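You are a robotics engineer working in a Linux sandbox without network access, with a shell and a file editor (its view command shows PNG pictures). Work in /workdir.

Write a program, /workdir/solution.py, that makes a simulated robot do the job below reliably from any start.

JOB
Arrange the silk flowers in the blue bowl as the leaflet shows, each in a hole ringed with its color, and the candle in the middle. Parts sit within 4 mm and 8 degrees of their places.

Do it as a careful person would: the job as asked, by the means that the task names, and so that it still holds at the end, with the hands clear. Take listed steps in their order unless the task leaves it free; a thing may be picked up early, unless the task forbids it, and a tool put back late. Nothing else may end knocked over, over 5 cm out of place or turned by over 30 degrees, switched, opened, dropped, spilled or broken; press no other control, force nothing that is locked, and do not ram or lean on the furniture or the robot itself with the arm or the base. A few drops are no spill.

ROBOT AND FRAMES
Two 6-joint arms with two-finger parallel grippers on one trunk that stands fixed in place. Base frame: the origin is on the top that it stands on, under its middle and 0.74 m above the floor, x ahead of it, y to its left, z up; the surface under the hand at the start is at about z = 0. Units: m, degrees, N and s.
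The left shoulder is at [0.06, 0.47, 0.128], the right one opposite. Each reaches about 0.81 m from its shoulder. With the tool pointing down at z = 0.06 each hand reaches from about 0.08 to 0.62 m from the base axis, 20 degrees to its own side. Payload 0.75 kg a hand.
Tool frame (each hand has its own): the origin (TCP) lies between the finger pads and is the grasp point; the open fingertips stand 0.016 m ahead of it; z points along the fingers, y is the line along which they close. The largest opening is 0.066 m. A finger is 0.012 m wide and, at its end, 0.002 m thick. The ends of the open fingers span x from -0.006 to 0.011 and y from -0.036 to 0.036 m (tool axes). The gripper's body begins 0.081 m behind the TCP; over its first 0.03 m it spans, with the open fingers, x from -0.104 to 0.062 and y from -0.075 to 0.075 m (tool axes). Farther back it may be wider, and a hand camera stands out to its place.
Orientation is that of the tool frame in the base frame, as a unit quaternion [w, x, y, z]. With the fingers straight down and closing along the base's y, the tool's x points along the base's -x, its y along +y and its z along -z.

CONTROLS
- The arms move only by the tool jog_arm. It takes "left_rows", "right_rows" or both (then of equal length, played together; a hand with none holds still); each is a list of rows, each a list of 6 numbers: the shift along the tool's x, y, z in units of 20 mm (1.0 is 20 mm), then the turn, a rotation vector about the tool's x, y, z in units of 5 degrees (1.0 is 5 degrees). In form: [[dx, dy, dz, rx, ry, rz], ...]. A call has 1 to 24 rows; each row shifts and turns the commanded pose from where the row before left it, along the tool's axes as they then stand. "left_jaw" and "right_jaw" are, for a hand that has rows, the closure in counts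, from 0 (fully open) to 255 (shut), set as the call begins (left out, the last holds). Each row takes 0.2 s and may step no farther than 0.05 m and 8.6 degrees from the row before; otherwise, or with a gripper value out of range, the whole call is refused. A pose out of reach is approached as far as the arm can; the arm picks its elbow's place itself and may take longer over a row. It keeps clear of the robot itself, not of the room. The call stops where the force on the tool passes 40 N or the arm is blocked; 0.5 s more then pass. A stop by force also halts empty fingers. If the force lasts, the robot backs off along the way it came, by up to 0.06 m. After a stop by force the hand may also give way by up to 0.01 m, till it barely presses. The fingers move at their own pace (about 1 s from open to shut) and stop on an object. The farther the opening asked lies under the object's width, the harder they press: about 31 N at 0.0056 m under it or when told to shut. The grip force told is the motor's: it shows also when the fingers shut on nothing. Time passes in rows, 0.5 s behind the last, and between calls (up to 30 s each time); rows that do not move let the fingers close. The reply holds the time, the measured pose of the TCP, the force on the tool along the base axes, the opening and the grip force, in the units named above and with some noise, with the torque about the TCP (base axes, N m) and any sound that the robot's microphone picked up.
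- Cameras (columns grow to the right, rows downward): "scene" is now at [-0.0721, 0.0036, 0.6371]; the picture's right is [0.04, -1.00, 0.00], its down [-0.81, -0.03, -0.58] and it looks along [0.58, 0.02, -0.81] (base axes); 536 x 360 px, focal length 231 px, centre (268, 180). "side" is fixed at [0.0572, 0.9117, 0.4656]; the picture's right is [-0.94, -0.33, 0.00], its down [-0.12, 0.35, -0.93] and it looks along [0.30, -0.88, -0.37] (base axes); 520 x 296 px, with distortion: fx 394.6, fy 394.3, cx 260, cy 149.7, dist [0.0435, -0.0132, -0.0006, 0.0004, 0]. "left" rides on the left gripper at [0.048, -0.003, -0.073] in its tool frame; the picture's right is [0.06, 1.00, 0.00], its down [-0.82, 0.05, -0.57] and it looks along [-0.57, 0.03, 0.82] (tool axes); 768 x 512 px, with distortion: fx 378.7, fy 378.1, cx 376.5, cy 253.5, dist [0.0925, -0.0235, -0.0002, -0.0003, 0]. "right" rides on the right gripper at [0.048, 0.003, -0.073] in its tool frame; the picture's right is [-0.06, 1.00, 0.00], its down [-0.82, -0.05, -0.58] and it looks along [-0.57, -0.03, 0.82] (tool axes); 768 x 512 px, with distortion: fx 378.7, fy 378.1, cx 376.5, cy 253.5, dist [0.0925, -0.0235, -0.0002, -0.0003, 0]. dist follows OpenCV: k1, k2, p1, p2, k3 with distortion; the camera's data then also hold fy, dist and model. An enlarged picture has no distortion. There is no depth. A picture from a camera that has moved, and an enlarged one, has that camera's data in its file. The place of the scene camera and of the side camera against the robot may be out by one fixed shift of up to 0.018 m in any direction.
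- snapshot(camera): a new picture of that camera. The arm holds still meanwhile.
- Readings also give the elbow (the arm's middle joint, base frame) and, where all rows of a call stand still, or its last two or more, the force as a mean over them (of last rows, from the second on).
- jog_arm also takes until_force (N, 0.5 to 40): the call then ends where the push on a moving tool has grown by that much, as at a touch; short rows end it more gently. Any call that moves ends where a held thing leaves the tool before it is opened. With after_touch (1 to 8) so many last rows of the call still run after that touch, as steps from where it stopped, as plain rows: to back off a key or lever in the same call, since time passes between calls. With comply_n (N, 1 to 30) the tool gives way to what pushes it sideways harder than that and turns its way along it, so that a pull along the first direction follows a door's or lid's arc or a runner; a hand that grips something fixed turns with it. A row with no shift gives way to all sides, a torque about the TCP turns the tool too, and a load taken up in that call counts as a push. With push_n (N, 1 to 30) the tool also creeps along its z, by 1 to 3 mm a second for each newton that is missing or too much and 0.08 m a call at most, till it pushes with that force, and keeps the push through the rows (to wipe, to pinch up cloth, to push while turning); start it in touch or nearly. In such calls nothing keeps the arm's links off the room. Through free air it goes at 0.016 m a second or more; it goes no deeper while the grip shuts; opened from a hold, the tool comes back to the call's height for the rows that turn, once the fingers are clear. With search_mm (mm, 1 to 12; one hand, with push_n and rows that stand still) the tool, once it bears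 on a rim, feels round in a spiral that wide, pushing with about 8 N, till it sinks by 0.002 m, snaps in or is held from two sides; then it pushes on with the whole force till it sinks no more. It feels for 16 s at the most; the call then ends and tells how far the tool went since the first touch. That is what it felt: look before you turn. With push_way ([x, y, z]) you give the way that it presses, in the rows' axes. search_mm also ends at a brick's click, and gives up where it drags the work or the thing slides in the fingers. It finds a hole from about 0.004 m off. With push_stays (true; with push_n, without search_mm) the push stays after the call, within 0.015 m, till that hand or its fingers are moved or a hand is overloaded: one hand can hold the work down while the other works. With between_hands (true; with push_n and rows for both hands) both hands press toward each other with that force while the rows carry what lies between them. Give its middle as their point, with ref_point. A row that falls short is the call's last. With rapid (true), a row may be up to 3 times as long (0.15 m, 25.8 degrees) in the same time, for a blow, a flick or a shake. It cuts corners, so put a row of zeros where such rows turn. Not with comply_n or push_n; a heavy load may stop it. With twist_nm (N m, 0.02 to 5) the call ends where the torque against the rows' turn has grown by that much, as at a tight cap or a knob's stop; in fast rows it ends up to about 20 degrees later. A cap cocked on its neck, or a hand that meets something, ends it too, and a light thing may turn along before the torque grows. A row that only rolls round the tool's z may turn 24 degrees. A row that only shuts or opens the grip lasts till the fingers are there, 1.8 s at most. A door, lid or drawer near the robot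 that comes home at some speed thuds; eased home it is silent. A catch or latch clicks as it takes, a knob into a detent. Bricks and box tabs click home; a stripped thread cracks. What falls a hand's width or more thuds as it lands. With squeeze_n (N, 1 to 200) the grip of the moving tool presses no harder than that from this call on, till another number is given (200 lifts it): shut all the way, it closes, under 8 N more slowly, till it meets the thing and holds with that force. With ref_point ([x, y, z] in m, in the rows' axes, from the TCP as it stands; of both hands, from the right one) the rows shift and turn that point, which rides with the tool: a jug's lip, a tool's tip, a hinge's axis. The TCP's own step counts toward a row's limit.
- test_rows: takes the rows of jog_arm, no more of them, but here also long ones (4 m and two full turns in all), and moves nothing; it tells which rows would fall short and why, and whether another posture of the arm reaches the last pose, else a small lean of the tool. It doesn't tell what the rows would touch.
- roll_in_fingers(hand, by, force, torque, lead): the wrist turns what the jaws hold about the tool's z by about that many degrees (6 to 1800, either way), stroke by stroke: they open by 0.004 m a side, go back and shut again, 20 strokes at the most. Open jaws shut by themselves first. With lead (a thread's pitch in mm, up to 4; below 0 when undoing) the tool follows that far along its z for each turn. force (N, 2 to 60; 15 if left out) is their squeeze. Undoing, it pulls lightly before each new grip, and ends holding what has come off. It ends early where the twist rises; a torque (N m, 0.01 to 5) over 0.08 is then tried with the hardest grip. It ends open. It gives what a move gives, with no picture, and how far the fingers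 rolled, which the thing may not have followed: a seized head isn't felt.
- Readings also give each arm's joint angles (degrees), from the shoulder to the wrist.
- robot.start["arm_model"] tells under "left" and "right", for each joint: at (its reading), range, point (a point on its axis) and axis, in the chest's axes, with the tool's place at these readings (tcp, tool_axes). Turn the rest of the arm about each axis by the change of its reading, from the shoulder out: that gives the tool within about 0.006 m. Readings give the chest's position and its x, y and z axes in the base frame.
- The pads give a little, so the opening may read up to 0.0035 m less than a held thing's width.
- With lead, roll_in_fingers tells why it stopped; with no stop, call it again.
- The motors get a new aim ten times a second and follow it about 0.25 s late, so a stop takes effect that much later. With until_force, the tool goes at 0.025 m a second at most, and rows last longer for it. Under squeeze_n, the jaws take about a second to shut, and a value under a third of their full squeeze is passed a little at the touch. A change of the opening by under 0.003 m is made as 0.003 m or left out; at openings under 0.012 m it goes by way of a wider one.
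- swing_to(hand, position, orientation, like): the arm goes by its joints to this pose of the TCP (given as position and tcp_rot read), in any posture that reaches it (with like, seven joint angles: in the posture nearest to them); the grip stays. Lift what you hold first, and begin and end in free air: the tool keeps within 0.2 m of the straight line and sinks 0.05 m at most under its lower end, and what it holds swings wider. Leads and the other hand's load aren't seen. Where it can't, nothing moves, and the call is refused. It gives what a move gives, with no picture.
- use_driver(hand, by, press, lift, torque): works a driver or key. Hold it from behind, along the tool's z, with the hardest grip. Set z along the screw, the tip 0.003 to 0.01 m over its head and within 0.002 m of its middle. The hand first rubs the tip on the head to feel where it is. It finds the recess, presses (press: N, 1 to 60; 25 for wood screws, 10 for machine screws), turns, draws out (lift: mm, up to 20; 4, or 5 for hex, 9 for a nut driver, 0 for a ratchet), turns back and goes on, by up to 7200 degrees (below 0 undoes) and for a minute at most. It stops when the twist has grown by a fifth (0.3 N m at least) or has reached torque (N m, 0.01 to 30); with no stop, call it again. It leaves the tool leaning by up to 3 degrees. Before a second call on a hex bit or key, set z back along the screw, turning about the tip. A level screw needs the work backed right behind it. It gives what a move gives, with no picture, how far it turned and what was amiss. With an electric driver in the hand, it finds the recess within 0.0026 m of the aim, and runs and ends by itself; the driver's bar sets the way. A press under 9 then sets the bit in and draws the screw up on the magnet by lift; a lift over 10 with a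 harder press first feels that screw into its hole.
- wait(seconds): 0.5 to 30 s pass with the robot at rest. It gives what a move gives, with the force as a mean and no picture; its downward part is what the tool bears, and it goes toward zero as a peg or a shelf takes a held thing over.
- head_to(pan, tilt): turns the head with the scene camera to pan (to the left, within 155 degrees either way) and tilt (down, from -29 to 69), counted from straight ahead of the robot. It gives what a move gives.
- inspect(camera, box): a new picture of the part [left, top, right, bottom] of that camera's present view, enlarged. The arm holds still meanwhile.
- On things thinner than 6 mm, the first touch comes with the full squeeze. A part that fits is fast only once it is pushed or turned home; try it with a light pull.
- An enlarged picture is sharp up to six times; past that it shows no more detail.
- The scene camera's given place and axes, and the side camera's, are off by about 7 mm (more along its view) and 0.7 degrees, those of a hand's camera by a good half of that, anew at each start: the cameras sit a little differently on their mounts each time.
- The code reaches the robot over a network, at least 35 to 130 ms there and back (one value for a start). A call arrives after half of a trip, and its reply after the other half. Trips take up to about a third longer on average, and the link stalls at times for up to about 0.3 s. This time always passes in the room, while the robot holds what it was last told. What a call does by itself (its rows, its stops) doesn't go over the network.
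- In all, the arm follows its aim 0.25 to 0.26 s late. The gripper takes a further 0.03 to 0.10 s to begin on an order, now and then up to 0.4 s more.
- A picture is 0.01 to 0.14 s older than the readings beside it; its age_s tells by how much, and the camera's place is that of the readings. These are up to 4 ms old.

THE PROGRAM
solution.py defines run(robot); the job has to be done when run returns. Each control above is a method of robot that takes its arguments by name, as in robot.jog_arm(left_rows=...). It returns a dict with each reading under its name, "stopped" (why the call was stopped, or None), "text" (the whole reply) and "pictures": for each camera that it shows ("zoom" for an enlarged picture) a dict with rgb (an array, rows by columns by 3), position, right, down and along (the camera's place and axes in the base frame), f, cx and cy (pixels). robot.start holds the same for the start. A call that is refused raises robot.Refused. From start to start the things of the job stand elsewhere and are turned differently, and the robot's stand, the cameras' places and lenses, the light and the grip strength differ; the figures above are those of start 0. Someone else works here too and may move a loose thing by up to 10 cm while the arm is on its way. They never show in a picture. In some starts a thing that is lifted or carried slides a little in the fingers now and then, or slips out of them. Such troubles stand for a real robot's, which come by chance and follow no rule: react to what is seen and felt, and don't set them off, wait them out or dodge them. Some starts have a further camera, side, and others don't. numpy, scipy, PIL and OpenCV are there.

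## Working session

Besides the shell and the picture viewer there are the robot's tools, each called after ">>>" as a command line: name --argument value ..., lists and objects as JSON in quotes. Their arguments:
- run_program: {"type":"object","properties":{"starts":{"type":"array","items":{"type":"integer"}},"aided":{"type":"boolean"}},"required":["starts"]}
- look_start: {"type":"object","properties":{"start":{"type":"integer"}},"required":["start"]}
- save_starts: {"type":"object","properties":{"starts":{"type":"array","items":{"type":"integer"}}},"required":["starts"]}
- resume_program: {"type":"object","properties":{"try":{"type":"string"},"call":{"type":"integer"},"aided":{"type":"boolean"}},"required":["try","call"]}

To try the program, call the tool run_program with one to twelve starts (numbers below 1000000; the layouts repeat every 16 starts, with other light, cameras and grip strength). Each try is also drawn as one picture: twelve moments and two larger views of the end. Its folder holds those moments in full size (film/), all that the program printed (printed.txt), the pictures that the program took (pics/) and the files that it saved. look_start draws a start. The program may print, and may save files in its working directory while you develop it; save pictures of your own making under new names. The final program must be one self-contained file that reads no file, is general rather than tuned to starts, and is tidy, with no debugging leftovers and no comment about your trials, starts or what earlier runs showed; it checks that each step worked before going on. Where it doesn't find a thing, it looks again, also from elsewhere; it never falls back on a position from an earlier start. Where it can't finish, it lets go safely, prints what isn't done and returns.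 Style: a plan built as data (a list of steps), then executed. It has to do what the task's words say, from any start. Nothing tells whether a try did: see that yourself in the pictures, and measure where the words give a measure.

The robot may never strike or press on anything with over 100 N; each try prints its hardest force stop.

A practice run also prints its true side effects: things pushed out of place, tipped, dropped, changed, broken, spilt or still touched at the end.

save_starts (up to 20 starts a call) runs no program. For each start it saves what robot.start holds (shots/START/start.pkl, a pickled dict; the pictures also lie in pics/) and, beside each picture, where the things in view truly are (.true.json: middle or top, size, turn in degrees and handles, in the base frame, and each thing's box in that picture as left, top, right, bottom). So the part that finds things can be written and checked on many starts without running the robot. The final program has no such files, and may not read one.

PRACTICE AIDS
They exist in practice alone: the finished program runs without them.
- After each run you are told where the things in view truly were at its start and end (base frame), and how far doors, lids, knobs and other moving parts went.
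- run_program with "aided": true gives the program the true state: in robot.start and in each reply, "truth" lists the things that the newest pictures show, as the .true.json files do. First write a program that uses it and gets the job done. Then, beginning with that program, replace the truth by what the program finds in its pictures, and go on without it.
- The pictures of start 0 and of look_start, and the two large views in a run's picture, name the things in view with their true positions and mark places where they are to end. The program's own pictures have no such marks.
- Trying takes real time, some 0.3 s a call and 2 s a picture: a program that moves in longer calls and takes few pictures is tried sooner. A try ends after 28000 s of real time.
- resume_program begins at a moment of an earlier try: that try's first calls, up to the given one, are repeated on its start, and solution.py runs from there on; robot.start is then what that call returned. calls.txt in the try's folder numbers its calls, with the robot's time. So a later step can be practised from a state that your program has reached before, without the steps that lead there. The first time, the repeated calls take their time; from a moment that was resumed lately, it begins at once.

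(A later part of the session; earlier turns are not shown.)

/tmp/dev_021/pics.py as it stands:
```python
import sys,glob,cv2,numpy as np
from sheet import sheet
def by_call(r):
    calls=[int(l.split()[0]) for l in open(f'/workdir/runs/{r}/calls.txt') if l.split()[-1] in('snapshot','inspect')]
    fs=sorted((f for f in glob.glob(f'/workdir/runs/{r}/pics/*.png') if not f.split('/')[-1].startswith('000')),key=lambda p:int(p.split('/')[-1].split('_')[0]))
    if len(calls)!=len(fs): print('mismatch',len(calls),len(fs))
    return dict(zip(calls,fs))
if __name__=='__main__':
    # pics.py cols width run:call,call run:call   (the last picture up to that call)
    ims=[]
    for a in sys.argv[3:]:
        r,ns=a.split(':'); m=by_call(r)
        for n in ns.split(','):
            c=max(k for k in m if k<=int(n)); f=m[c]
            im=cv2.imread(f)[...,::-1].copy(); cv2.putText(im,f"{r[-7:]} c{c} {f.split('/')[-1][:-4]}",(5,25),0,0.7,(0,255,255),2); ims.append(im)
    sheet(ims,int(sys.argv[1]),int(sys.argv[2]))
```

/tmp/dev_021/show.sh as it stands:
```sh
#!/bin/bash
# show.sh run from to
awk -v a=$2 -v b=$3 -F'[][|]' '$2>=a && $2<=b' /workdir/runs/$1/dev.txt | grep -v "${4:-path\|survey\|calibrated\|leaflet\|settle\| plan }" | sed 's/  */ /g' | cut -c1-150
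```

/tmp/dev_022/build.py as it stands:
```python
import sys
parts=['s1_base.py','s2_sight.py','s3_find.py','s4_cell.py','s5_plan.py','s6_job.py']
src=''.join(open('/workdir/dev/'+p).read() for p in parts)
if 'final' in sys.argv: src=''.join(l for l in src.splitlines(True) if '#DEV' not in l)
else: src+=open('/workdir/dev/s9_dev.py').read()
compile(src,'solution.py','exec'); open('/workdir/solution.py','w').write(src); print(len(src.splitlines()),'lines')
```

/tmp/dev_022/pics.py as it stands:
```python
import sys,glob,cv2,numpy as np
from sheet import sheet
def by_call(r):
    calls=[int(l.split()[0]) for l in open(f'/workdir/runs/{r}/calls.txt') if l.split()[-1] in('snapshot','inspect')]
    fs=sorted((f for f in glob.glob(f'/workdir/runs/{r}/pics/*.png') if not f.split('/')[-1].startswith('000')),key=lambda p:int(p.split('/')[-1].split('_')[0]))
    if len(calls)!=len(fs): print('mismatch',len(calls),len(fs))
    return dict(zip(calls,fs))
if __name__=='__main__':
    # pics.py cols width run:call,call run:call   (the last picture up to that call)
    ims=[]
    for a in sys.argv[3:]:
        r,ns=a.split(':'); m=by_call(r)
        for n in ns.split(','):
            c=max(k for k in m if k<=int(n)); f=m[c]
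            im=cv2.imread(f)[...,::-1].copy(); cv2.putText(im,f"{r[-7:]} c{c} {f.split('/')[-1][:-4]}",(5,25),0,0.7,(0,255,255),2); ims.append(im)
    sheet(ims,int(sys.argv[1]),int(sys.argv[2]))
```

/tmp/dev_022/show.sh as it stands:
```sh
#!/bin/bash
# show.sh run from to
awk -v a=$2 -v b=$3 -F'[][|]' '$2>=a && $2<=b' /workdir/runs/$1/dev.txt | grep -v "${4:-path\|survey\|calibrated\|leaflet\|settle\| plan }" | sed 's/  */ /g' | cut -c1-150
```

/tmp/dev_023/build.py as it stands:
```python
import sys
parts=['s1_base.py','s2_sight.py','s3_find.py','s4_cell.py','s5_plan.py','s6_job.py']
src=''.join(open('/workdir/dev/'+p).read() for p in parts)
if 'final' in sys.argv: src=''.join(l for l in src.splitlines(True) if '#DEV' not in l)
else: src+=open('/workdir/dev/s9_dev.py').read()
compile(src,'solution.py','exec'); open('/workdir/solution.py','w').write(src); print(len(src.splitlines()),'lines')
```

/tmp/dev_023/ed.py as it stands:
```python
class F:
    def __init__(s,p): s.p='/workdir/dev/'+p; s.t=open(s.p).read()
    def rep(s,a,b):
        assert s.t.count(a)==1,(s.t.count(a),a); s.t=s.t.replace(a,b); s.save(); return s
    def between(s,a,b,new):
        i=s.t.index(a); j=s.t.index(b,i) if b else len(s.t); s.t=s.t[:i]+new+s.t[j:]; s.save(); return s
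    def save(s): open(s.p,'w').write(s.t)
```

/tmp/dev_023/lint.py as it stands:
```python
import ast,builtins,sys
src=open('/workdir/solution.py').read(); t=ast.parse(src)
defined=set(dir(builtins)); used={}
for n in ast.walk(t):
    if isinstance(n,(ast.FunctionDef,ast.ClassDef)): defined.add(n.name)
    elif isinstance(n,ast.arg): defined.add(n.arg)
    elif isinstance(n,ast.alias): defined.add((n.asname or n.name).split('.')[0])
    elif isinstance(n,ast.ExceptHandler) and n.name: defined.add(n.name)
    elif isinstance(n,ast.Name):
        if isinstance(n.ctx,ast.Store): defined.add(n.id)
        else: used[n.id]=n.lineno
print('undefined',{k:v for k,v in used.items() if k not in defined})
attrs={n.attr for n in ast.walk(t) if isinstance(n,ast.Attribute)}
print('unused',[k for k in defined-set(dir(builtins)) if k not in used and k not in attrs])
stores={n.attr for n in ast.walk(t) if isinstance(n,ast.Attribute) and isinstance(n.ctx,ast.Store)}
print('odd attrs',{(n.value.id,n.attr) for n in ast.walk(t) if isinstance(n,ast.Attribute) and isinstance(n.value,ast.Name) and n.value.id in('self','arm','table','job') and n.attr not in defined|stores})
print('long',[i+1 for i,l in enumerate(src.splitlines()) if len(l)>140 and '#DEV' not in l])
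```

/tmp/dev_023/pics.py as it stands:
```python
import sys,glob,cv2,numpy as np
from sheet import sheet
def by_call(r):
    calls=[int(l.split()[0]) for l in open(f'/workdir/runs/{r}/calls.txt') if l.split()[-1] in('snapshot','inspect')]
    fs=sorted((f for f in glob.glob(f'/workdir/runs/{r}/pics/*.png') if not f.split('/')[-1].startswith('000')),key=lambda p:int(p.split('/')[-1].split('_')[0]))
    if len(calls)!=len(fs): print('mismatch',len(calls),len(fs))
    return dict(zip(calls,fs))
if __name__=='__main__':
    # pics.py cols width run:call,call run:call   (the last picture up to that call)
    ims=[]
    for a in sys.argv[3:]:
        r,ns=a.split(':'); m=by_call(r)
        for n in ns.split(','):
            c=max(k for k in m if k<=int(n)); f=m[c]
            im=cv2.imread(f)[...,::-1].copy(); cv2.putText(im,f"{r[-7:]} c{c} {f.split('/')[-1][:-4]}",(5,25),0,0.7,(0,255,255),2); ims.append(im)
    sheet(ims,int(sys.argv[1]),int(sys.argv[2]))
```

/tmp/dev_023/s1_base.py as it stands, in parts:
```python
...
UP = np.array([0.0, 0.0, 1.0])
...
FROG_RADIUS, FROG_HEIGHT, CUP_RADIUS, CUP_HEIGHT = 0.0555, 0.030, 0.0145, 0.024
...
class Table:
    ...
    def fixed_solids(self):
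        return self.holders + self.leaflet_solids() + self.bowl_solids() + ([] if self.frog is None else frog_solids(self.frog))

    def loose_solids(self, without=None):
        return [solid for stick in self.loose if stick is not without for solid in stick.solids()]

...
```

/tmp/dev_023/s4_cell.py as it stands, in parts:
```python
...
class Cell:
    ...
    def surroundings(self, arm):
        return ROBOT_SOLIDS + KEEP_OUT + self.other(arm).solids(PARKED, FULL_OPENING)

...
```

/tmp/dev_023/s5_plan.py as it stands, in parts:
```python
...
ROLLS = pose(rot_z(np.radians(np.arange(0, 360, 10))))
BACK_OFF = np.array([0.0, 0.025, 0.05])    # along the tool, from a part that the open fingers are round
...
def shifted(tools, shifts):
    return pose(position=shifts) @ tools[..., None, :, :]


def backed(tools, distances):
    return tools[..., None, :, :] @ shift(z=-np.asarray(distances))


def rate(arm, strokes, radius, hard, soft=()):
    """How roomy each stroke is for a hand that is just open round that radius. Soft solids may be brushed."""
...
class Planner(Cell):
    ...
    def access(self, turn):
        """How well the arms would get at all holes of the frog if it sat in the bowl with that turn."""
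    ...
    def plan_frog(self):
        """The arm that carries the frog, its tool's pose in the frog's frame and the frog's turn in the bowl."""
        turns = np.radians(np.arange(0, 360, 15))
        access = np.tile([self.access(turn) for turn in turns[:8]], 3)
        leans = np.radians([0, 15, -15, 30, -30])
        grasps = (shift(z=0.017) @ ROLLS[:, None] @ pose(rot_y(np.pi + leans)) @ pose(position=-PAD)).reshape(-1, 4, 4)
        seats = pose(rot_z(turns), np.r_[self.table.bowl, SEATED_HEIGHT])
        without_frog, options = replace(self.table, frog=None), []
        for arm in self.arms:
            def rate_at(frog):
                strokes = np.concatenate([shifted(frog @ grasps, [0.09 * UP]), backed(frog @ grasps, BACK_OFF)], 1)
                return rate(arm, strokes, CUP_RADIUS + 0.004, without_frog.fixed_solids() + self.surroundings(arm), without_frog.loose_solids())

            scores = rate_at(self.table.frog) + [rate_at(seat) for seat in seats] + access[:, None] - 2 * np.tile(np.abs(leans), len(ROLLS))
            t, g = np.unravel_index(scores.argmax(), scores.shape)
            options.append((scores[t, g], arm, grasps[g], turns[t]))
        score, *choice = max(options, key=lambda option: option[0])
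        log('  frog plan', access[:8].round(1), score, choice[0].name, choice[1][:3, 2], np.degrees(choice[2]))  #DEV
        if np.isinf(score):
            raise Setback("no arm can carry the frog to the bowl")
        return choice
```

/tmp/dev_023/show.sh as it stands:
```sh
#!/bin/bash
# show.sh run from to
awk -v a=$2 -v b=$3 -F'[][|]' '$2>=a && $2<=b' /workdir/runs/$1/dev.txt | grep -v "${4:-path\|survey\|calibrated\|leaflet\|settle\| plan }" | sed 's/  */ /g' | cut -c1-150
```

```bash
cd /workdir/dev; ./show.sh 023_start80 455 640 "approach\|path\|survey\|shows\|review" | cut -c1-170; python pics.py 3 600 023_start80:507,509,513,514
```

```text
[459|526|824s] holder [ 0.43 -0.124] moved [0.5 0.1] 1.0 ERR [9.6 5.9]
[459|526|824s] close rose mid [ 0.516 -0.244 0.015] axis [-0.46 0.86 0.21] fit [0.96 1. 0.92] score 54 ERR [11.7 5.8 1.9] dtilt -0.9
[459|526|824s] plan red rose take [2.7] put [4. 4.5] both [[6.0, 7.0]]
[459|526|824s] errand right lean 60 at 0.103 hole 180 [ 0.4959 -0.207 0.0224]
[466|533|838s] advance -16 [0.1 1.3 0. ] [4.9 3.7 0. ] [ 0. -0.5 0.8 0.2 -0.6 0. ] 0.9
[467|534|840s] advance -6 [ 0.2 1.3 -7.2] [1.5 2.4 2.4] [ 0.3 -0.8 0.1 0. 0.2 -0.1] 3.3
[468|535|841s] advance 0 [ -0.1 1. -11.6] [1.7 1.6 7.7] [ 0.5 -1.1 -0.1 -0. 0.3 -0.2] 8.6
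[468|535|841s] SETBACK Setback('something keeps the fingers from the red rose') 
[468|535|841s] STEP set red rose 2 1
[475|543|853s] track 6 [-0.003 0.0844 0.0308] 0.001
[475|543|853s] leaflet [0.5824 0.1833] 0.8825833247258112 holders [array([ 0.3198, -0.1244]), array([ 0.4268, -0.122 ]), array([0.4437, 0.4558])]
[505|580|901s] plan red rose take [-inf 2.6] put [4. 4.] both [[-inf, -inf], [5.9, 6.3]]
[509|584|912s] holder [ 0.434 -0.123] moved [ 0.8 -3.6] 0.6 ERR [13.6 7. ]
[509|584|912s] close rose mid [ 0.516 -0.242 0.013] axis [-0.49 0.85 0.18] fit [0.98 0.96 1. ] score 54 ERR [11.3 9.2 -0.2] dtilt 0.6
[509|584|912s] plan red rose take [2.2] put [4. 4.5] both [[-inf, -inf]]
[509|584|912s] errand right lean -120 at 0.103 hole None [ 0.4954 -0.205 0.0205]
[516|591|926s] advance -16 [ 2.2 -1.9 -1.3] [ 5.2 0.6 -0.1] [ 0. -1. 1.2 -0.1 -0.5 -0.3] 0.0
[517|592|927s] advance -6 [ 5.1 1.9 -7.6] [ 2.3 -0.1 0.8] [-0. -0.9 -0.3 0.1 0.1 0.2] 0.9
[518|593|929s] advance 0 [ 3.6 1.4 -6.9] [ 1.4 -0.4 1.8] [-0.2 -0.8 -0. 0.2 0. -0.2] 1.9
[519|594|930s] advance 0 [ 2.5 0.5 -3.7] [ 1.6 -0.6 1.2] [-0.1 -0.8 0.5 0.1 -0.4 -0.3] -0.6
[519|594|930s] at grasp [ 2.5 -0.1 -3.7] [ 1.6 -0.6 1.2]
[520|595|932s] grip 0.007 0.032
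[521|596|935s] SETBACK Setback('the fingers did not close on the red rose') 
[521|596|935s] STEP set red rose 2 2
[527|603|944s] track 6 [0.0009 0.0791 0.0363] 0.001
[527|603|944s] leaflet [0.5825 0.1833] 0.8821049225636017 holders [array([ 0.3198, -0.1244]), array([ 0.4231, -0.1222]), array([0.4434, 0.4559])]
[557|640|986s] plan red rose take [1.8 2.1] put [4. 4.] both [[5.6, 5.7], [4.9, -inf]]
[561|644|998s] holder [ 0.318 -0.125] moved [-0.2 3.4] -1.4 ERR [7.6 4.7]
[561|644|998s] close rose mid [ 0.267 -0.056 0.013] axis [-0.11 -0.98 0.16] fit [1. 1. 1.] score 40 ERR [11.2 2.4 -0. ] dtilt 1.7
[561|644|998s] plan red rose take [-inf] put [4. 4.5] both [[-inf, -inf]]
[568|651|1015s] holder [ 0.324 -0.128] moved [-2.5 -6. ] 1.4 ERR [13.6 2.1]
[568|651|1015s] close rose mid [ 0.27 -0.057 0.013] axis [-0.12 -0.98 0.18] fit [0.99 0.99 0.99] score 54 ERR [13.8 1. 0.3] dtilt 0.5
[568|651|1015s] plan red rose take [1.5] put [4. 4.] both [[4.5, 4.9]]
[568|651|1015s] errand left lean 90 at 0.103 hole None [ 0.2645 -0.0989 0.0212]
[575|658|1030s] advance -16 [ 0.8 -1.9 -0.5] [-1.1 4.1 -0.3] [-0.2 -0.3 0.4 0.2 -0.1 -0.1] 0.6
[576|659|1031s] advance -6 [ 1.6 -0.1 -2.7] [-1.2 5.1 1.7] [ 0.1 -0.3 -0. -0.1 0.3 0.1] 2.6
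[577|660|1032s] advance 0 [ 2.6 1.4 -4.6] [-2.2 5.2 4.2] [ 0. -0.6 0.1 0.1 -0.1 -0.1] 5.1
[578|661|1033s] advance 0 [ 2.5 1.5 -4. ] [-1.7 4.9 2.7] [ 0. -0.5 0. 0.1 -0.2 -0.1] -1.5
[578|661|1033s] at grasp [-2.2 1.9 -4. ] [-1.7 4.9 2.7]
[579|662|1036s] grip 0.0353 0.032
[582|665|1045s] advance -90 [-0.6 2. -2.8] [1. 0.3 0.9] [ 0.2 -0.1 -0.4 -0.2 -0. 0.6] 0.2
[583|666|1047s] advance -70 [-0.7 0.2 -1.8] [-0.9 -1.1 1.5] [ 0.1 -0.5 0.2 -0.1 -0.4 0. ] 0.8
[584|667|1049s] advance -55 [-0.7 0.8 -0.6] [0.6 0.9 1.1] [ 0.2 -0. -0. -0.2 -0.2 -0. ] 0.4
[585|668|1051s] advance -40 [0.1 0.1 1. ] [ 0.4 -0.5 1.1] [ 0.1 0.1 0.2 -0.4 -0.4 0.5] 0.4
[586|669|1053s] advance -30 [-0.9 0.1 -0.1] [ 0.3 -0.8 0.7] [ 0.1 0. -0.1 0.2 0. 0.1] 0.0
[587|670|1054s] advance -24 [-0.7 -0.7 0.3] [-0.3 -0.7 1.6] [-0. -0.1 0.2 0.3 -0.1 -0.1] 0.9
[588|671|1056s] advance -18 [ 0.1 0.6 -0. ] [-0.2 -0.7 1.2] [-0.1 0.1 -0.1 0.3 -0. -0.2] 0.5
[589|672|1057s] advance -11 [1.8 1.2 0.5] [-0.4 -0.5 1.9] [-0.1 0.2 -0.1 -0.6 -0.2 0.2] 1.2
[590|673|1058s] advance -4 [ 1.2 0.1 -3.6] [-0.6 4.7 12.4] [-0.2 -0.4 -0.5 -0. 1.1 0.1] 11.7
[592|675|1062s] plan red rose take [2. 4.2] put [4. 4.] both [[5.0, -inf], [8.2, 8.2]]
[597|680|1076s] close rose mid [0.1 0.189 0.012] axis [ 0.46 -0.87 0.18] fit [1. 0.99 1. ] score 59 ERR [ 9.6 2.7 -0.5] dtilt 0.6
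[597|680|1076s] plan red rose take [4.4] put [4. 4.5] both [[8.3, 8.9]]
[597|680|1076s] errand right lean -45 at 0.103 hole 180 [0.1193 0.1513 0.0202]
[604|687|1089s] advance -16 [ 2.3 -0.9 -3.9] [-0.7 -4.9 -0.1] [ 0. -0.6 0.2 -0.1 0.2 0.2] -0.2
[605|688|1091s] advance -6 [-0.2 0.3 -1.8] [-1.4 -4.6 -0.3] [-0.1 -0.3 0.2 -0.1 0.1 0.1] -0.4
[606|689|1092s] advance 0 [ 0.2 0.3 -0.6] [-1.3 -4.1 0.4] [-0. -0.1 0.1 -0.1 -0.1 0.1] 0.3
[606|689|1092s] at grasp [-0.2 -0.3 -0.6] [-1.3 -4.1 0.4]
[607|690|1095s] grip 0.0352 0.032
[609|692|1100s] STOPPED stopped in row 9 (right hand): the held thing left the tool; the commanded pose is now the measured one
[609|692|1100s] SOUND heard: thud, thud
[609|692|1100s] SETBACK Setback('the right arm was stopped on its way (stopped in row 9 (right hand): the held thing left the tool; the commanded pose
[609|692|1100s] STEP set red rose 2 3
[616|700|1112s] track 6 [-0.0116 0.0714 0.0403] 0.001
[616|700|1112s] leaflet [0.5826 0.1832] 0.8820511255508814 holders [array([ 0.3198, -0.1244]), array([ 0.423 , -0.1224]), array([0.4436, 0.4567])]
```

View /tmp/a.png

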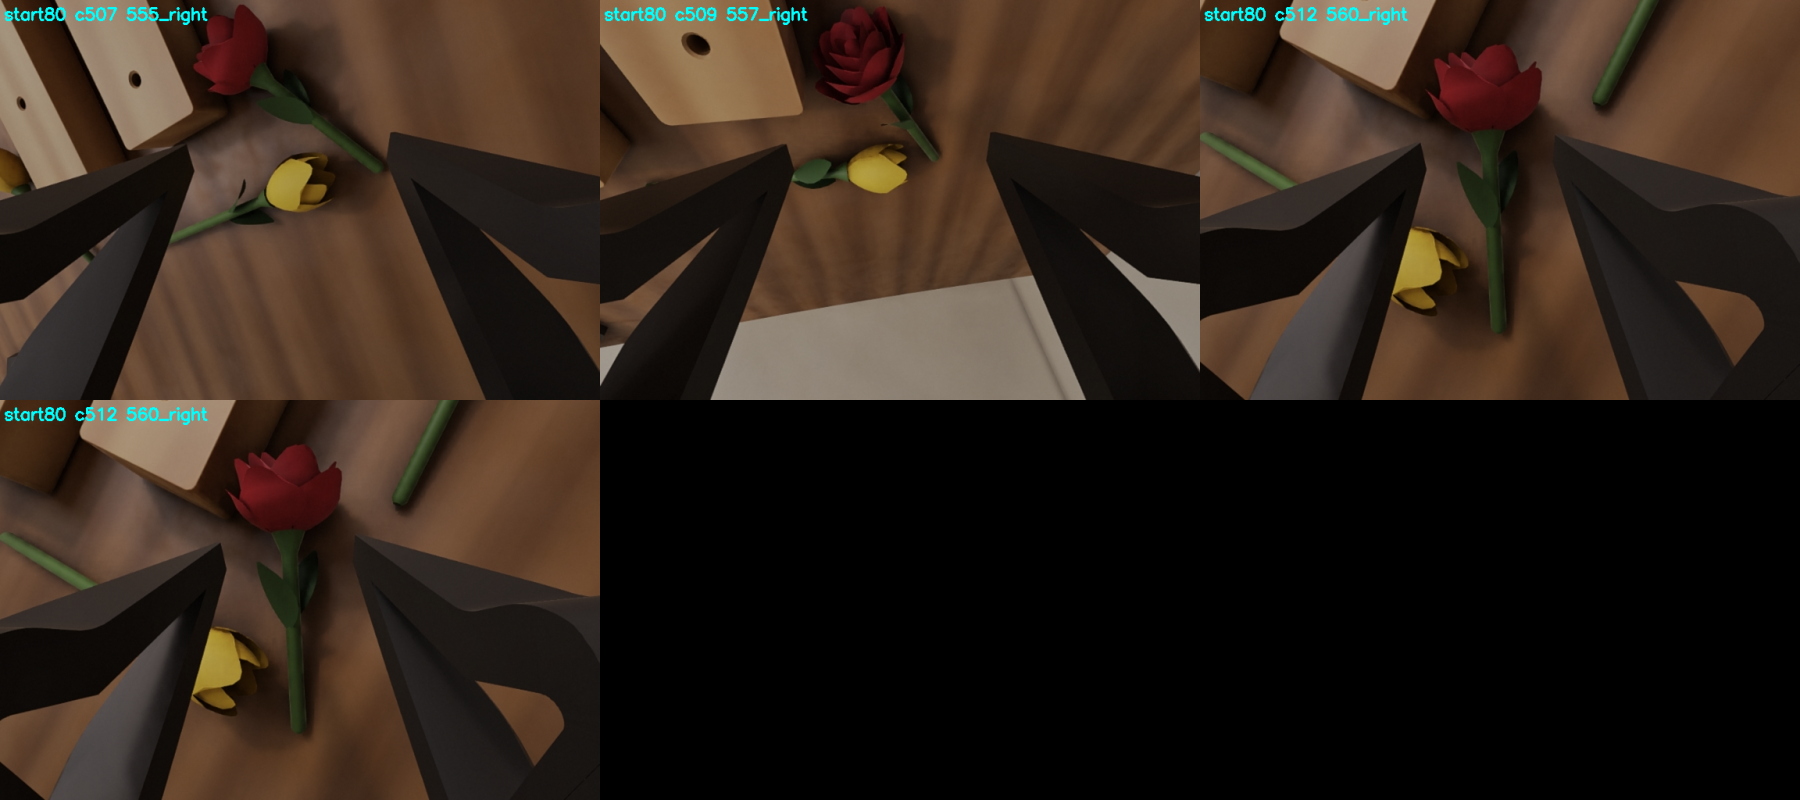

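```bash
cd /workdir/dev; python - <<'E'
from ed import F
F('s5_plan.py').between('''        without_frog, options = replace(self.table, frog=None), []''','''            t, g = np.unravel_index''','''        without_frog, options = replace(self.table, frog=None), []
        for arm in self.arms:
            def rate_at(frog):
                strokes = np.concatenate([shifted(frog @ grasps, [0.09 * UP]), backed(frog @ grasps, BACK_OFF)], 1)
                hard = without_frog.fixed_solids() + self.surroundings(arm)
                return rate(arm, strokes, CUP_RADIUS + 0.004, hard, without_frog.loose_solids())

            scores = rate_at(self.table.frog) + [rate_at(seat) for seat in seats] + access[:, None] - 2 * np.tile(np.abs(leans), len(ROLLS))
''')
E
python build.py final; python lint.py; python build.py
```

```text
2106 lines
undefined {}
unused ['_', 'run']
odd attrs set()
long []
2202 lines
```

>>> run_program --starts '[97,99,100,102,103,104,105,106,108,111]' --aided true

```text
start 97: the program ran to its end; ended at 1192 s after 664 calls; force stops 0; side effects: none; picture: runs/024_start97/film.png
truly, at the start (base frame, m): footed bowl middle [0.237, 0.162, 0.036], turned -18.0 degrees; flower frog middle [0.449, 0.133, 0.027], turned -56.0 degrees; white silk chrysanthemum middle [0.262, -0.283, 0.016], turned 180.0 degrees; red silk rose middle [0.114, -0.081, 0.013], turned -22.0 degrees; white silk chrysanthemum middle [0.326, 0.429, 0.016], turned 54.0 degrees; red silk rose middle [0.472, -0.041, 0.013], turned 45.0 degrees; white silk chrysanthemum middle [0.476, 0.279, 0.016], turned -108.0 degrees; red silk rose middle [0.51, -0.19, 0.013], turned -164.0 degrees; yellow silk tulip middle [0.158, 0.023, 0.011], turned -52.0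 degrees; yellow silk tulip middle [0.14, -0.177, 0.011], turned -2.0 degrees; yellow silk tulip middle [0.294, -0.358, 0.01], turned -134.0 degrees; taper candle middle [0.418, 0.442, 0.102], turned -89.0 degrees; stem holder middle [0.232, -0.117, 0.018], turned -100.0 degrees; stem holder middle [0.407, -0.214, 0.018], turned -84.0 degrees; stem holder middle [0.418, 0.374, 0.018], turned -89.0 degrees; centerpiece leaflet middle [0.664, 0.026, 0.133], turned -91.0 degrees
truly, at the end (base frame, m): footed bowl middle [0.237, 0.162, 0.036], turned -18.0 degrees; flower frog middle [0.237, 0.161, 0.074], turned 15.0 degrees; white silk chrysanthemum middle [0.295, 0.177, 0.105], turned 147.0 degrees; red silk rose middle [0.25, 0.219, 0.106], turned -153.0 degrees; white silk chrysanthemum middle [0.194, 0.204, 0.105], turned -121.0 degrees; red silk rose middle [0.177, 0.144, 0.105], turned -151.0 degrees; white silk chrysanthemum middle [0.222, 0.103, 0.105], turned -153.0 degrees; red silk rose middle [0.28, 0.12, 0.106], turned 59.0 degrees; yellow silk tulip middle [0.266, 0.192, 0.138], turned 13.0 degrees; yellow silk tulip middle [0.195, 0.171, 0.138], turned 130.0 degrees; yellow silk tulip middle [0.249, 0.12, 0.138], turned 32.0 degrees; taper candle middle [0.237, 0.16, 0.172], turned 109.0 degrees; stem holder middle [0.418, 0.374, 0.018], turned -89.0 degrees
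set red rose 3: something keeps the fingers from the red rose
set red rose 3: the fingers did not close on the red rose
The centerpiece is done.

start 99: the program ran to its end; ended at 1091 s after 625 calls; force stops 0; side effects: none; picture: runs/024_start99/film.png
truly, at the start (base frame, m): footed bowl middle [0.244, 0.087, 0.036], turned 112.0 degrees; flower frog middle [0.238, 0.28, 0.027], turned -79.0 degrees; white silk chrysanthemum middle [0.294, -0.368, 0.016], turned -8.0 degrees; red silk rose middle [0.13, -0.06, 0.013], turned -88.0 degrees; white silk chrysanthemum middle [0.198, 0.373, 0.016], turned 76.0 degrees; red silk rose middle [0.188, -0.327, 0.013], turned 89.0 degrees; white silk chrysanthemum middle [0.438, 0.275, 0.016], turned 40.0 degrees; red silk rose middle [0.157, -0.159, 0.013], turned 7.0 degrees; yellow silk tulip middle [0.457, 0.194, 0.011], turned 146.0 degrees; yellow silk tulip middle [0.352, -0.348, 0.011], turned 21.0 degrees; yellow silk tulip middle [0.462, -0.241, 0.011], turned -173.0 degrees; taper candle middle [0.371, 0.5, 0.102], turned -88.0 degrees; stem holder middle [0.26, -0.18, 0.018], turned -90.0 degrees; stem holder middle [0.37, -0.18, 0.018], turned -90.0 degrees; centerpiece leaflet middle [0.624, 0.142, 0.133], turned -88.0 degrees; stem holder middle [0.373, 0.432, 0.018], turned -88.0 degrees
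truly, at the end (base frame, m): footed bowl middle [0.244, 0.087, 0.036], turned 111.0 degrees; flower frog middle [0.245, 0.086, 0.074], turned 30.0 degrees; white silk chrysanthemum middle [0.193, 0.117, 0.105], turned 73.0 degrees; red silk rose middle [0.245, 0.147, 0.105], turned 148.0 degrees; white silk chrysanthemum middle [0.244, 0.026, 0.105], turned -139.0 degrees; red silk rose middle [0.298, 0.058, 0.105], turned 48.0 degrees; white silk chrysanthemum middle [0.297, 0.116, 0.105], turned -117.0 degrees; red silk rose middle [0.193, 0.057, 0.106], turned 86.0 degrees; yellow silk tulip middle [0.202, 0.089, 0.138], turned 25.0 degrees; yellow silk tulip middle [0.266, 0.048, 0.138], turned 166.0 degrees; yellow silk tulip middle [0.266, 0.122, 0.138], turned 149.0 degrees; taper candle middle [0.245, 0.087, 0.172], turned 164.0 degrees; stem holder middle [0.373, 0.432, 0.018], turned -88.0 degrees
put the frog into the bowl: the frog is not where it should be
The centerpiece is done.

start 100: the program ran to its end; ended at 1115 s after 613 calls; force stops 0; side effects: none; picture: runs/024_start100/film.png
truly, at the start (base frame, m): footed bowl middle [0.295, 0.124, 0.036], turned -171.0 degrees; flower frog middle [0.285, 0.331, 0.027], turned 140.0 degrees; white silk chrysanthemum middle [0.175, -0.316, 0.016], turned -53.0 degrees; red silk rose middle [0.378, -0.094, 0.013], turned -58.0 degrees; white silk chrysanthemum middle [0.344, 0.484, 0.016], turned -110.0 degrees; red silk rose middle [0.404, -0.467, 0.013], turned 69.0 degrees; white silk chrysanthemum middle [0.491, 0.325, 0.016], turned -49.0 degrees; red silk rose middle [0.554, -0.262, 0.013], turned 121.0 degrees; yellow silk tulip middle [0.481, 0.022, 0.011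], turned -161.0 degrees; yellow silk tulip middle [0.466, -0.402, 0.011], turned 113.0 degrees; yellow silk tulip middle [0.176, -0.232, 0.011], turned 23.0 degrees; taper candle middle [0.414, 0.441, 0.102], turned -86.0 degrees; stem holder middle [0.261, -0.217, 0.018], turned -85.0 degrees; stem holder middle [0.385, -0.274, 0.018], turned -82.0 degrees; stem holder middle [0.419, 0.373, 0.018], turned -86.0 degrees; centerpiece leaflet middle [0.676, 0.043, 0.133], turned -92.0 degrees
truly, at the end (base frame, m): footed bowl middle [0.295, 0.124, 0.036], turned -171.0 degrees; flower frog middle [0.295, 0.125, 0.074], turned 135.0 degrees; white silk chrysanthemum middle [0.252, 0.167, 0.105], turned 50.0 degrees; red silk rose middle [0.311, 0.182, 0.106], turned -121.0 degrees; white silk chrysanthemum middle [0.354, 0.14, 0.105], turned -122.0 degrees; red silk rose middle [0.34, 0.082, 0.105], turned -49.0 degrees; white silk chrysanthemum middle [0.28, 0.066, 0.105], turned -88.0 degrees; red silk rose middle [0.238, 0.11, 0.106], turned 7.0 degrees; yellow silk tulip middle [0.324, 0.156, 0.138], turned -15.0 degrees; yellow silk tulip middle [0.254, 0.136, 0.138], turned 152.0 degrees; yellow silk tulip middle [0.305, 0.083, 0.138], turned 94.0 degrees; taper candle middle [0.295, 0.126, 0.172], turned -142.0 degrees; stem holder middle [0.416, 0.373, 0.018], turned -86.0 degrees
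The centerpiece is done.

start 102: the program ran to its end; ended at 1029 s after 556 calls; force stops 0; side effects: none; picture: runs/024_start102/film.png
truly, at the start (base frame, m): footed bowl middle [0.238, 0.05, 0.036], turned 74.0 degrees; flower frog middle [0.24, 0.27, 0.027], turned -39.0 degrees; white silk chrysanthemum middle [0.278, -0.394, 0.016], turned -170.0 degrees; red silk rose middle [0.511, -0.106, 0.013], turned -162.0 degrees; white silk chrysanthemum middle [0.54, 0.347, 0.016], turned 90.0 degrees; red silk rose middle [0.135, -0.165, 0.013], turned -156.0 degrees; white silk chrysanthemum middle [0.273, 0.407, 0.016], turned -150.0 degrees; red silk rose middle [0.538, -0.029, 0.013], turned -156.0 degrees; yellow silk tulip middle [0.497, 0.118, 0.011], turned 132.0 degrees; yellow silk tulip middle [0.374, -0.39, 0.011], turned -49.0 degrees; yellow silk tulip middle [0.501, -0.263, 0.011], turned 142.0 degrees; taper candle middle [0.464, 0.437, 0.102], turned -77.0 degrees; stem holder middle [0.302, -0.22, 0.018], turned -92.0 degrees; stem holder middle [0.411, -0.223, 0.018], turned -92.0 degrees; centerpiece leaflet middle [0.669, 0.05, 0.133], turned -90.0 degrees; stem holder middle [0.48, 0.371, 0.018], turned -77.0 degrees
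truly, at the end (base frame, m): footed bowl middle [0.238, 0.05, 0.036], turned 74.0 degrees; flower frog middle [0.239, 0.05, 0.074], turned 77.0 degrees; white silk chrysanthemum middle [0.253, 0.109, 0.105], turned 93.0 degrees; red silk rose middle [0.196, 0.093, 0.105], turned 44.0 degrees; white silk chrysanthemum middle [0.283, 0.009, 0.105], turned -137.0 degrees; red silk rose middle [0.298, 0.068, 0.105], turned 20.0 degrees; white silk chrysanthemum middle [0.181, 0.032, 0.105], turned 180.0 degrees; red silk rose middle [0.226, -0.008, 0.106], turned 17.0 degrees; yellow silk tulip middle [0.209, 0.02, 0.138], turned 81.0 degrees; yellow silk tulip middle [0.228, 0.091, 0.138], turned -170.0 degrees; yellow silk tulip middle [0.28, 0.039, 0.138], turned -158.0 degrees; taper candle middle [0.239, 0.05, 0.172], turned 111.0 degrees
The centerpiece is done.

start 103: the program ran to its end; ended at 1101 s after 614 calls; force stops 0; side effects: none; picture: runs/024_start103/film.png
truly, at the start (base frame, m): footed bowl middle [0.282, 0.113, 0.036], turned 3.0 degrees; flower frog middle [0.096, 0.261, 0.027], turned 138.0 degrees; white silk chrysanthemum middle [0.393, -0.388, 0.016], turned -161.0 degrees; red silk rose middle [0.42, 0.063, 0.013], turned 1.0 degrees; white silk chrysanthemum middle [0.35, 0.552, 0.016], turned -9.0 degrees; red silk rose middle [0.558, -0.239, 0.013], turned -156.0 degrees; white silk chrysanthemum middle [0.371, 0.254, 0.016], turned 2.0 degrees; red silk rose middle [0.195, -0.039, 0.013], turned 120.0 degrees; yellow silk tulip middle [0.287, -0.487, 0.01], turned -173.0 degrees; yellow silk tulip middle [0.238, -0.318, 0.011], turned 42.0 degrees; yellow silk tulip middle [0.477, -0.35, 0.011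], turned -23.0 degrees; taper candle middle [0.383, 0.457, 0.102], turned -99.0 degrees; stem holder middle [0.352, -0.205, 0.018], turned -95.0 degrees; stem holder middle [0.462, -0.216, 0.018], turned -95.0 degrees; stem holder middle [0.372, 0.39, 0.018], turned -99.0 degrees; centerpiece leaflet middle [0.626, 0.1, 0.133], turned -91.0 degrees
truly, at the end (base frame, m): footed bowl middle [0.282, 0.113, 0.036], turned 3.0 degrees; flower frog middle [0.283, 0.113, 0.074], turned 136.0 degrees; white silk chrysanthemum middle [0.269, 0.054, 0.105], turned 153.0 degrees; red silk rose middle [0.296, 0.171, 0.106], turned -170.0 degrees; white silk chrysanthemum middle [0.239, 0.154, 0.105], turned -13.0 degrees; red silk rose middle [0.227, 0.096, 0.106], turned 49.0 degrees; white silk chrysanthemum middle [0.341, 0.129, 0.105], turned -130.0 degrees; red silk rose middle [0.328, 0.072, 0.106], turned 60.0 degrees; yellow silk tulip middle [0.242, 0.122, 0.138], turned -25.0 degrees; yellow silk tulip middle [0.313, 0.144, 0.138], turned -39.0 degrees; yellow silk tulip middle [0.296, 0.072, 0.138], turned -154.0 degrees; taper candle middle [0.283, 0.113, 0.172], turned -162.0 degrees; stem holder middle [0.371, 0.39, 0.018], turned -99.0 degrees
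The centerpiece is done.

start 104: the program ran to its end; ended at 1175 s after 644 calls; force stops 0; side effects: none; picture: runs/024_start104/film.png
truly, at the start (base frame, m): footed bowl middle [0.227, 0.144, 0.036], turned -101.0 degrees; flower frog middle [0.257, 0.34, 0.027], turned -97.0 degrees; white silk chrysanthemum middle [0.457, -0.363, 0.016], turned 107.0 degrees; red silk rose middle [0.509, -0.102, 0.013], turned -32.0 degrees; white silk chrysanthemum middle [0.449, 0.466, 0.016], turned -137.0 degrees; red silk rose middle [0.167, -0.01, 0.013], turned -102.0 degrees; white silk chrysanthemum middle [0.385, 0.17, 0.016], turned 80.0 degrees; red silk rose middle [0.28, -0.372, 0.014], turned 123.0 degrees; yellow silk tulip middle [0.462, 0.135, 0.011], turned 168.0 degrees; yellow silk tulip middle [0.525, -0.245, 0.011], turned 162.0 degrees; yellow silk tulip middle [0.38, 0.111, 0.011], turned -44.0 degrees; taper candle middle [0.509, 0.446, 0.102], turned -108.0 degrees; stem holder middle [0.311, -0.147, 0.018], turned -90.0 degrees; stem holder middle [0.42, -0.13, 0.018], turned -90.0 degrees; stem holder middle [0.488, 0.381, 0.018], turned -108.0 degrees; centerpiece leaflet middle [0.666, 0.213, 0.133], turned -91.0 degrees
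truly, at the end (base frame, m): footed bowl middle [0.227, 0.144, 0.036], turned -101.0 degrees; flower frog middle [0.228, 0.144, 0.074], turned -120.0 degrees; white silk chrysanthemum middle [0.198, 0.092, 0.105], turned -56.0 degrees; red silk rose middle [0.165, 0.144, 0.105], turned 164.0 degrees; white silk chrysanthemum middle [0.288, 0.145, 0.105], turned -131.0 degrees; red silk rose middle [0.256, 0.196, 0.106], turned -146.0 degrees; white silk chrysanthemum middle [0.197, 0.196, 0.105], turned -29.0 degrees; red silk rose middle [0.257, 0.091, 0.105], turned -136.0 degrees; yellow silk tulip middle [0.227, 0.102, 0.138], turned -19.0 degrees; yellow silk tulip middle [0.265, 0.165, 0.138], turned -135.0 degrees; yellow silk tulip middle [0.19, 0.167, 0.138], turned 16.0 degrees; taper candle middle [0.227, 0.144, 0.172], turned 46.0 degrees
set white chrysanthemum 3: no loose white chrysanthemum is in sight
The centerpiece is done.

start 105: the program ran to its end; ended at 1301 s after 720 calls; force stops 0; side effects: none; picture: runs/024_start105/film.png
truly, at the start (base frame, m): footed bowl middle [0.375, 0.053, 0.036], turned -91.0 degrees; flower frog middle [0.197, 0.195, 0.027], turned -125.0 degrees; white silk chrysanthemum middle [0.144, -0.254, 0.016], turned -90.0 degrees; red silk rose middle [0.619, -0.313, 0.013], turned 158.0 degrees; white silk chrysanthemum middle [0.505, 0.037, 0.016], turned 95.0 degrees; red silk rose middle [0.193, -0.009, 0.013], turned -77.0 degrees; white silk chrysanthemum middle [0.333, 0.346, 0.016], turned 79.0 degrees; red silk rose middle [0.212, -0.366, 0.013], turned 119.0 degrees; yellow silk tulip middle [0.526, 0.14, 0.011], turned 12.0 degrees; yellow silk tulip middle [0.267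, 0.041, 0.011], turned 10.0 degrees; yellow silk tulip middle [0.502, -0.296, 0.011], turned 11.0 degrees; taper candle middle [0.436, 0.445, 0.102], turned -90.0 degrees; stem holder middle [0.31, -0.23, 0.018], turned -90.0 degrees; stem holder middle [0.42, -0.23, 0.018], turned -90.0 degrees; stem holder middle [0.437, 0.377, 0.018], turned -90.0 degrees
truly, at the end (base frame, m): footed bowl middle [0.375, 0.053, 0.036], turned -91.0 degrees; flower frog middle [0.377, 0.053, 0.074], turned -29.0 degrees; white silk chrysanthemum middle [0.376, 0.114, 0.105], turned 108.0 degrees; red silk rose middle [0.324, 0.085, 0.105], turned 75.0 degrees; white silk chrysanthemum middle [0.325, 0.022, 0.105], turned -166.0 degrees; red silk rose middle [0.378, -0.006, 0.106], turned 45.0 degrees; white silk chrysanthemum middle [0.429, 0.023, 0.105], turned -99.0 degrees; red silk rose middle [0.429, 0.083, 0.106], turned -79.0 degrees; yellow silk tulip middle [0.419, 0.056, 0.138], turned -39.0 degrees; yellow silk tulip middle [0.356, 0.091, 0.138], turned 57.0 degrees; yellow silk tulip middle [0.356, 0.016, 0.138], turned -176.0 degrees; taper candle middle [0.377, 0.054, 0.172], turned -103.0 degrees
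set white chrysanthemum 3: the white chrysanthemum is not to be seen in the hand
set red rose 3: the fingers did not close on the red rose
The centerpiece is done.

start 106: the program ran to its end; ended at 1014 s after 569 calls; force stops 0; side effects: none; picture: runs/024_start106/film.png
truly, at the start (base frame, m): footed bowl middle [0.423, 0.072, 0.036], turned 13.0 degrees; flower frog middle [0.19, 0.105, 0.027], turned 63.0 degrees; white silk chrysanthemum middle [0.355, -0.45, 0.016], turned 36.0 degrees; red silk rose middle [0.522, -0.256, 0.013], turned -114.0 degrees; white silk chrysanthemum middle [0.241, 0.329, 0.016], turned -12.0 degrees; red silk rose middle [0.137, -0.027, 0.013], turned 62.0 degrees; white silk chrysanthemum middle [0.348, 0.279, 0.016], turned -101.0 degrees; red silk rose middle [0.277, -0.232, 0.032], turned 71.0 degrees; yellow silk tulip middle [0.188, -0.096, 0.011], turned 45.0 degrees; yellow silk tulip middle [0.466, -0.085, 0.011], turned -101.0 degrees; yellow silk tulip middle [0.474, -0.383, 0.011], turned 156.0 degrees; taper candle middle [0.443, 0.417, 0.102], turned -91.0 degrees; stem holder middle [0.324, -0.258, 0.018], turned -94.0 degrees; stem holder middle [0.434, -0.265, 0.018], turned -94.0 degrees; stem holder middle [0.442, 0.349, 0.018], turned -91.0 degrees; centerpiece leaflet middle [0.677, 0.121, 0.133], turned -91.0 degrees
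truly, at the end (base frame, m): footed bowl middle [0.423, 0.072, 0.036], turned 13.0 degrees; flower frog middle [0.424, 0.071, 0.074], turned 120.0 degrees; white silk chrysanthemum middle [0.393, 0.019, 0.105], turned 77.0 degrees; red silk rose middle [0.455, 0.02, 0.106], turned 44.0 degrees; white silk chrysanthemum middle [0.393, 0.123, 0.105], turned -24.0 degrees; red silk rose middle [0.455, 0.123, 0.106], turned -72.0 degrees; white silk chrysanthemum middle [0.484, 0.072, 0.105], turned -76.0 degrees; red silk rose middle [0.364, 0.073, 0.106], turned 48.0 degrees; yellow silk tulip middle [0.424, 0.028, 0.138], turned -169.0 degrees; yellow silk tulip middle [0.46, 0.094, 0.138], turned -9.0 degrees; yellow silk tulip middle [0.387, 0.092, 0.138], turned 114.0 degrees; taper candle middle [0.423, 0.072, 0.172], turned -109.0 degrees
The centerpiece is done.

start 108: the program ran to its end; ended at 1071 s after 588 calls; force stops 0; side effects: none; picture: runs/024_start108/film.png
truly, at the start (base frame, m): footed bowl middle [0.244, -0.073, 0.036], turned -161.0 degrees; flower frog middle [0.168, 0.201, 0.027], turned 118.0 degrees; white silk chrysanthemum middle [0.467, -0.165, 0.016], turned -143.0 degrees; red silk rose middle [0.292, -0.559, 0.013], turned 82.0 degrees; white silk chrysanthemum middle [0.461, 0.224, 0.016], turned 94.0 degrees; red silk rose middle [0.072, -0.296, 0.013], turned 1.0 degrees; white silk chrysanthemum middle [0.365, 0.09, 0.016], turned -108.0 degrees; red silk rose middle [0.461, -0.265, 0.013], turned -132.0 degrees; yellow silk tulip middle [0.432, -0.447, 0.011], turned -37.0 degrees; yellow silk tulip middle [0.389, -0.095, 0.011], turned -73.0 degrees; yellow silk tulip middle [0.669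, -0.519, 0.011], turned -153.0 degrees; taper candle middle [0.38, 0.318, 0.102], turned -90.0 degrees; stem holder middle [0.38, 0.25, 0.018], turned -90.0 degrees; stem holder middle [0.26, -0.33, 0.018], turned -90.0 degrees; stem holder middle [0.37, -0.33, 0.018], turned -90.0 degrees
truly, at the end (base frame, m): footed bowl middle [0.244, -0.073, 0.036], turned -161.0 degrees; flower frog middle [0.244, -0.074, 0.074], turned 161.0 degrees; white silk chrysanthemum middle [0.256, -0.134, 0.105], turned 149.0 degrees; red silk rose middle [0.2, -0.115, 0.106], turned -42.0 degrees; white silk chrysanthemum middle [0.29, -0.034, 0.105], turned -156.0 degrees; red silk rose middle [0.302, -0.092, 0.106], turned 85.0 degrees; white silk chrysanthemum middle [0.187, -0.056, 0.105], turned -169.0 degrees; red silk rose middle [0.235, -0.014, 0.105], turned 7.0 degrees; yellow silk tulip middle [0.26, -0.035, 0.138], turned 130.0 degrees; yellow silk tulip middle [0.201, -0.082, 0.138], turned 57.0 degrees; yellow silk tulip middle [0.272, -0.107, 0.138], turned -129.0 degrees; taper candle middle [0.244, -0.075, 0.172], turned -78.0 degrees; stem holder middle [0.26, -0.33, 0.018], turned -90.0 degrees; stem holder middle [0.37, -0.33, 0.018], turned -90.0 degrees
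The centerpiece is done.

start 111: the program ran to its end; ended at 1061 s after 586 calls; force stops 0; side effects: none; picture: runs/024_start111/film.png
truly, at the start (base frame, m): footed bowl middle [0.238, 0.202, 0.036], turned 5.0 degrees; flower frog middle [0.058, 0.249, 0.027], turned -23.0 degrees; white silk chrysanthemum middle [0.107, -0.103, 0.016], turned 90.0 degrees; red silk rose middle [0.409, 0.194, 0.013], turned 51.0 degrees; white silk chrysanthemum middle [0.228, 0.503, 0.016], turned 117.0 degrees; red silk rose middle [0.385, 0.009, 0.013], turned 14.0 degrees; white silk chrysanthemum middle [0.392, 0.5, 0.016], turned 90.0 degrees; red silk rose middle [0.334, 0.109, 0.014], turned -71.0 degrees; yellow silk tulip middle [0.44, -0.109, 0.011], turned 21.0 degrees; yellow silk tulip middle [0.439, -0.27, 0.011], turned 83.0 degrees; yellow silk tulip middle [0.37, -0.214, 0.011], turned 2.0 degrees; taper candle middle [0.326, 0.504, 0.102], turned -89.0 degrees; stem holder middle [0.327, 0.436, 0.018], turned -89.0 degrees; centerpiece leaflet middle [0.583, 0.13, 0.133], turned -91.0 degrees; stem holder middle [0.32, -0.13, 0.018], turned -90.0 degrees; stem holder middle [0.199, -0.132, 0.018], turned -97.0 degrees
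truly, at the end (base frame, m): footed bowl middle [0.238, 0.202, 0.036], turned 5.0 degrees; flower frog middle [0.239, 0.201, 0.074], turned -1.0 degrees; white silk chrysanthemum middle [0.299, 0.199, 0.105], turned 86.0 degrees; red silk rose middle [0.178, 0.2, 0.105], turned -104.0 degrees; white silk chrysanthemum middle [0.208, 0.15, 0.105], turned -159.0 degrees; red silk rose middle [0.268, 0.253, 0.106], turned -169.0 degrees; white silk chrysanthemum middle [0.21, 0.254, 0.105], turned -13.0 degrees; red silk rose middle [0.268, 0.147, 0.105], turned -109.0 degrees; yellow silk tulip middle [0.238, 0.159, 0.138], turned 145.0 degrees; yellow silk tulip middle [0.202, 0.222, 0.138], turned 165.0 degrees; yellow silk tulip middle [0.276, 0.222, 0.138], turned -4.0 degrees; taper candle middle [0.239, 0.202, 0.172], turned -147.0 degrees; stem holder middle [0.325, 0.436, 0.018], turned -89.0 degrees
The centerpiece is done.
```

```bash
cd /workdir/dev; grep -h -c . /workdir/runs/024_start*/dev.txt | head -1; grep "SETBACK\|STOPPED\|SOUND\|NOT IN\|LOST\|SHORT" /workdir/runs/024_start*/dev.txt | cut -c15-190
```

```text
611
024_start100/dev.txt:[214|246|387s]   NOT IN
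024_start100/dev.txt:[231|266|416s]   NOT IN
024_start100/dev.txt:[329|373|599s]   NOT IN
024_start103/dev.txt:[255|290|460s]   NOT IN
024_start103/dev.txt:[306|347|549s]   NOT IN
024_start104/dev.txt:[232|264|420s] SETBACK Setback('no loose white chrysanthemum is in sight') 
024_start104/dev.txt:[340|386|618s]   NOT IN
024_start104/dev.txt:[569|633|1047s]   NOT IN
024_start105/dev.txt:[258|293|465s] STOPPED stopped in row 3 (left hand): the held thing left the tool; the commanded pose is now the measured one
024_start105/dev.txt:[258|293|465s]   NOT IN
024_start105/dev.txt:[264|301|477s] SETBACK Setback('the white chrysanthemum is not to be seen in the hand') 
024_start105/dev.txt:[395|446|710s] SETBACK Setback('the fingers did not close on the red rose') 
024_start105/dev.txt:[682|759|1229s]   NOT IN
024_start106/dev.txt:[253|288|456s]   NOT IN
024_start111/dev.txt:[442|489|802s] SOUND heard: thud
024_start97/dev.txt:[329|370|585s]   NOT IN
024_start97/dev.txt:[366|410|650s] SETBACK Setback('something keeps the fingers from the red rose') 
024_start97/dev.txt:[418|470|741s] SETBACK Setback('the fingers did not close on the red rose') 
024_start99/dev.txt:[104|121|161s] SETBACK Setback('the frog is not where it should be') 
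```

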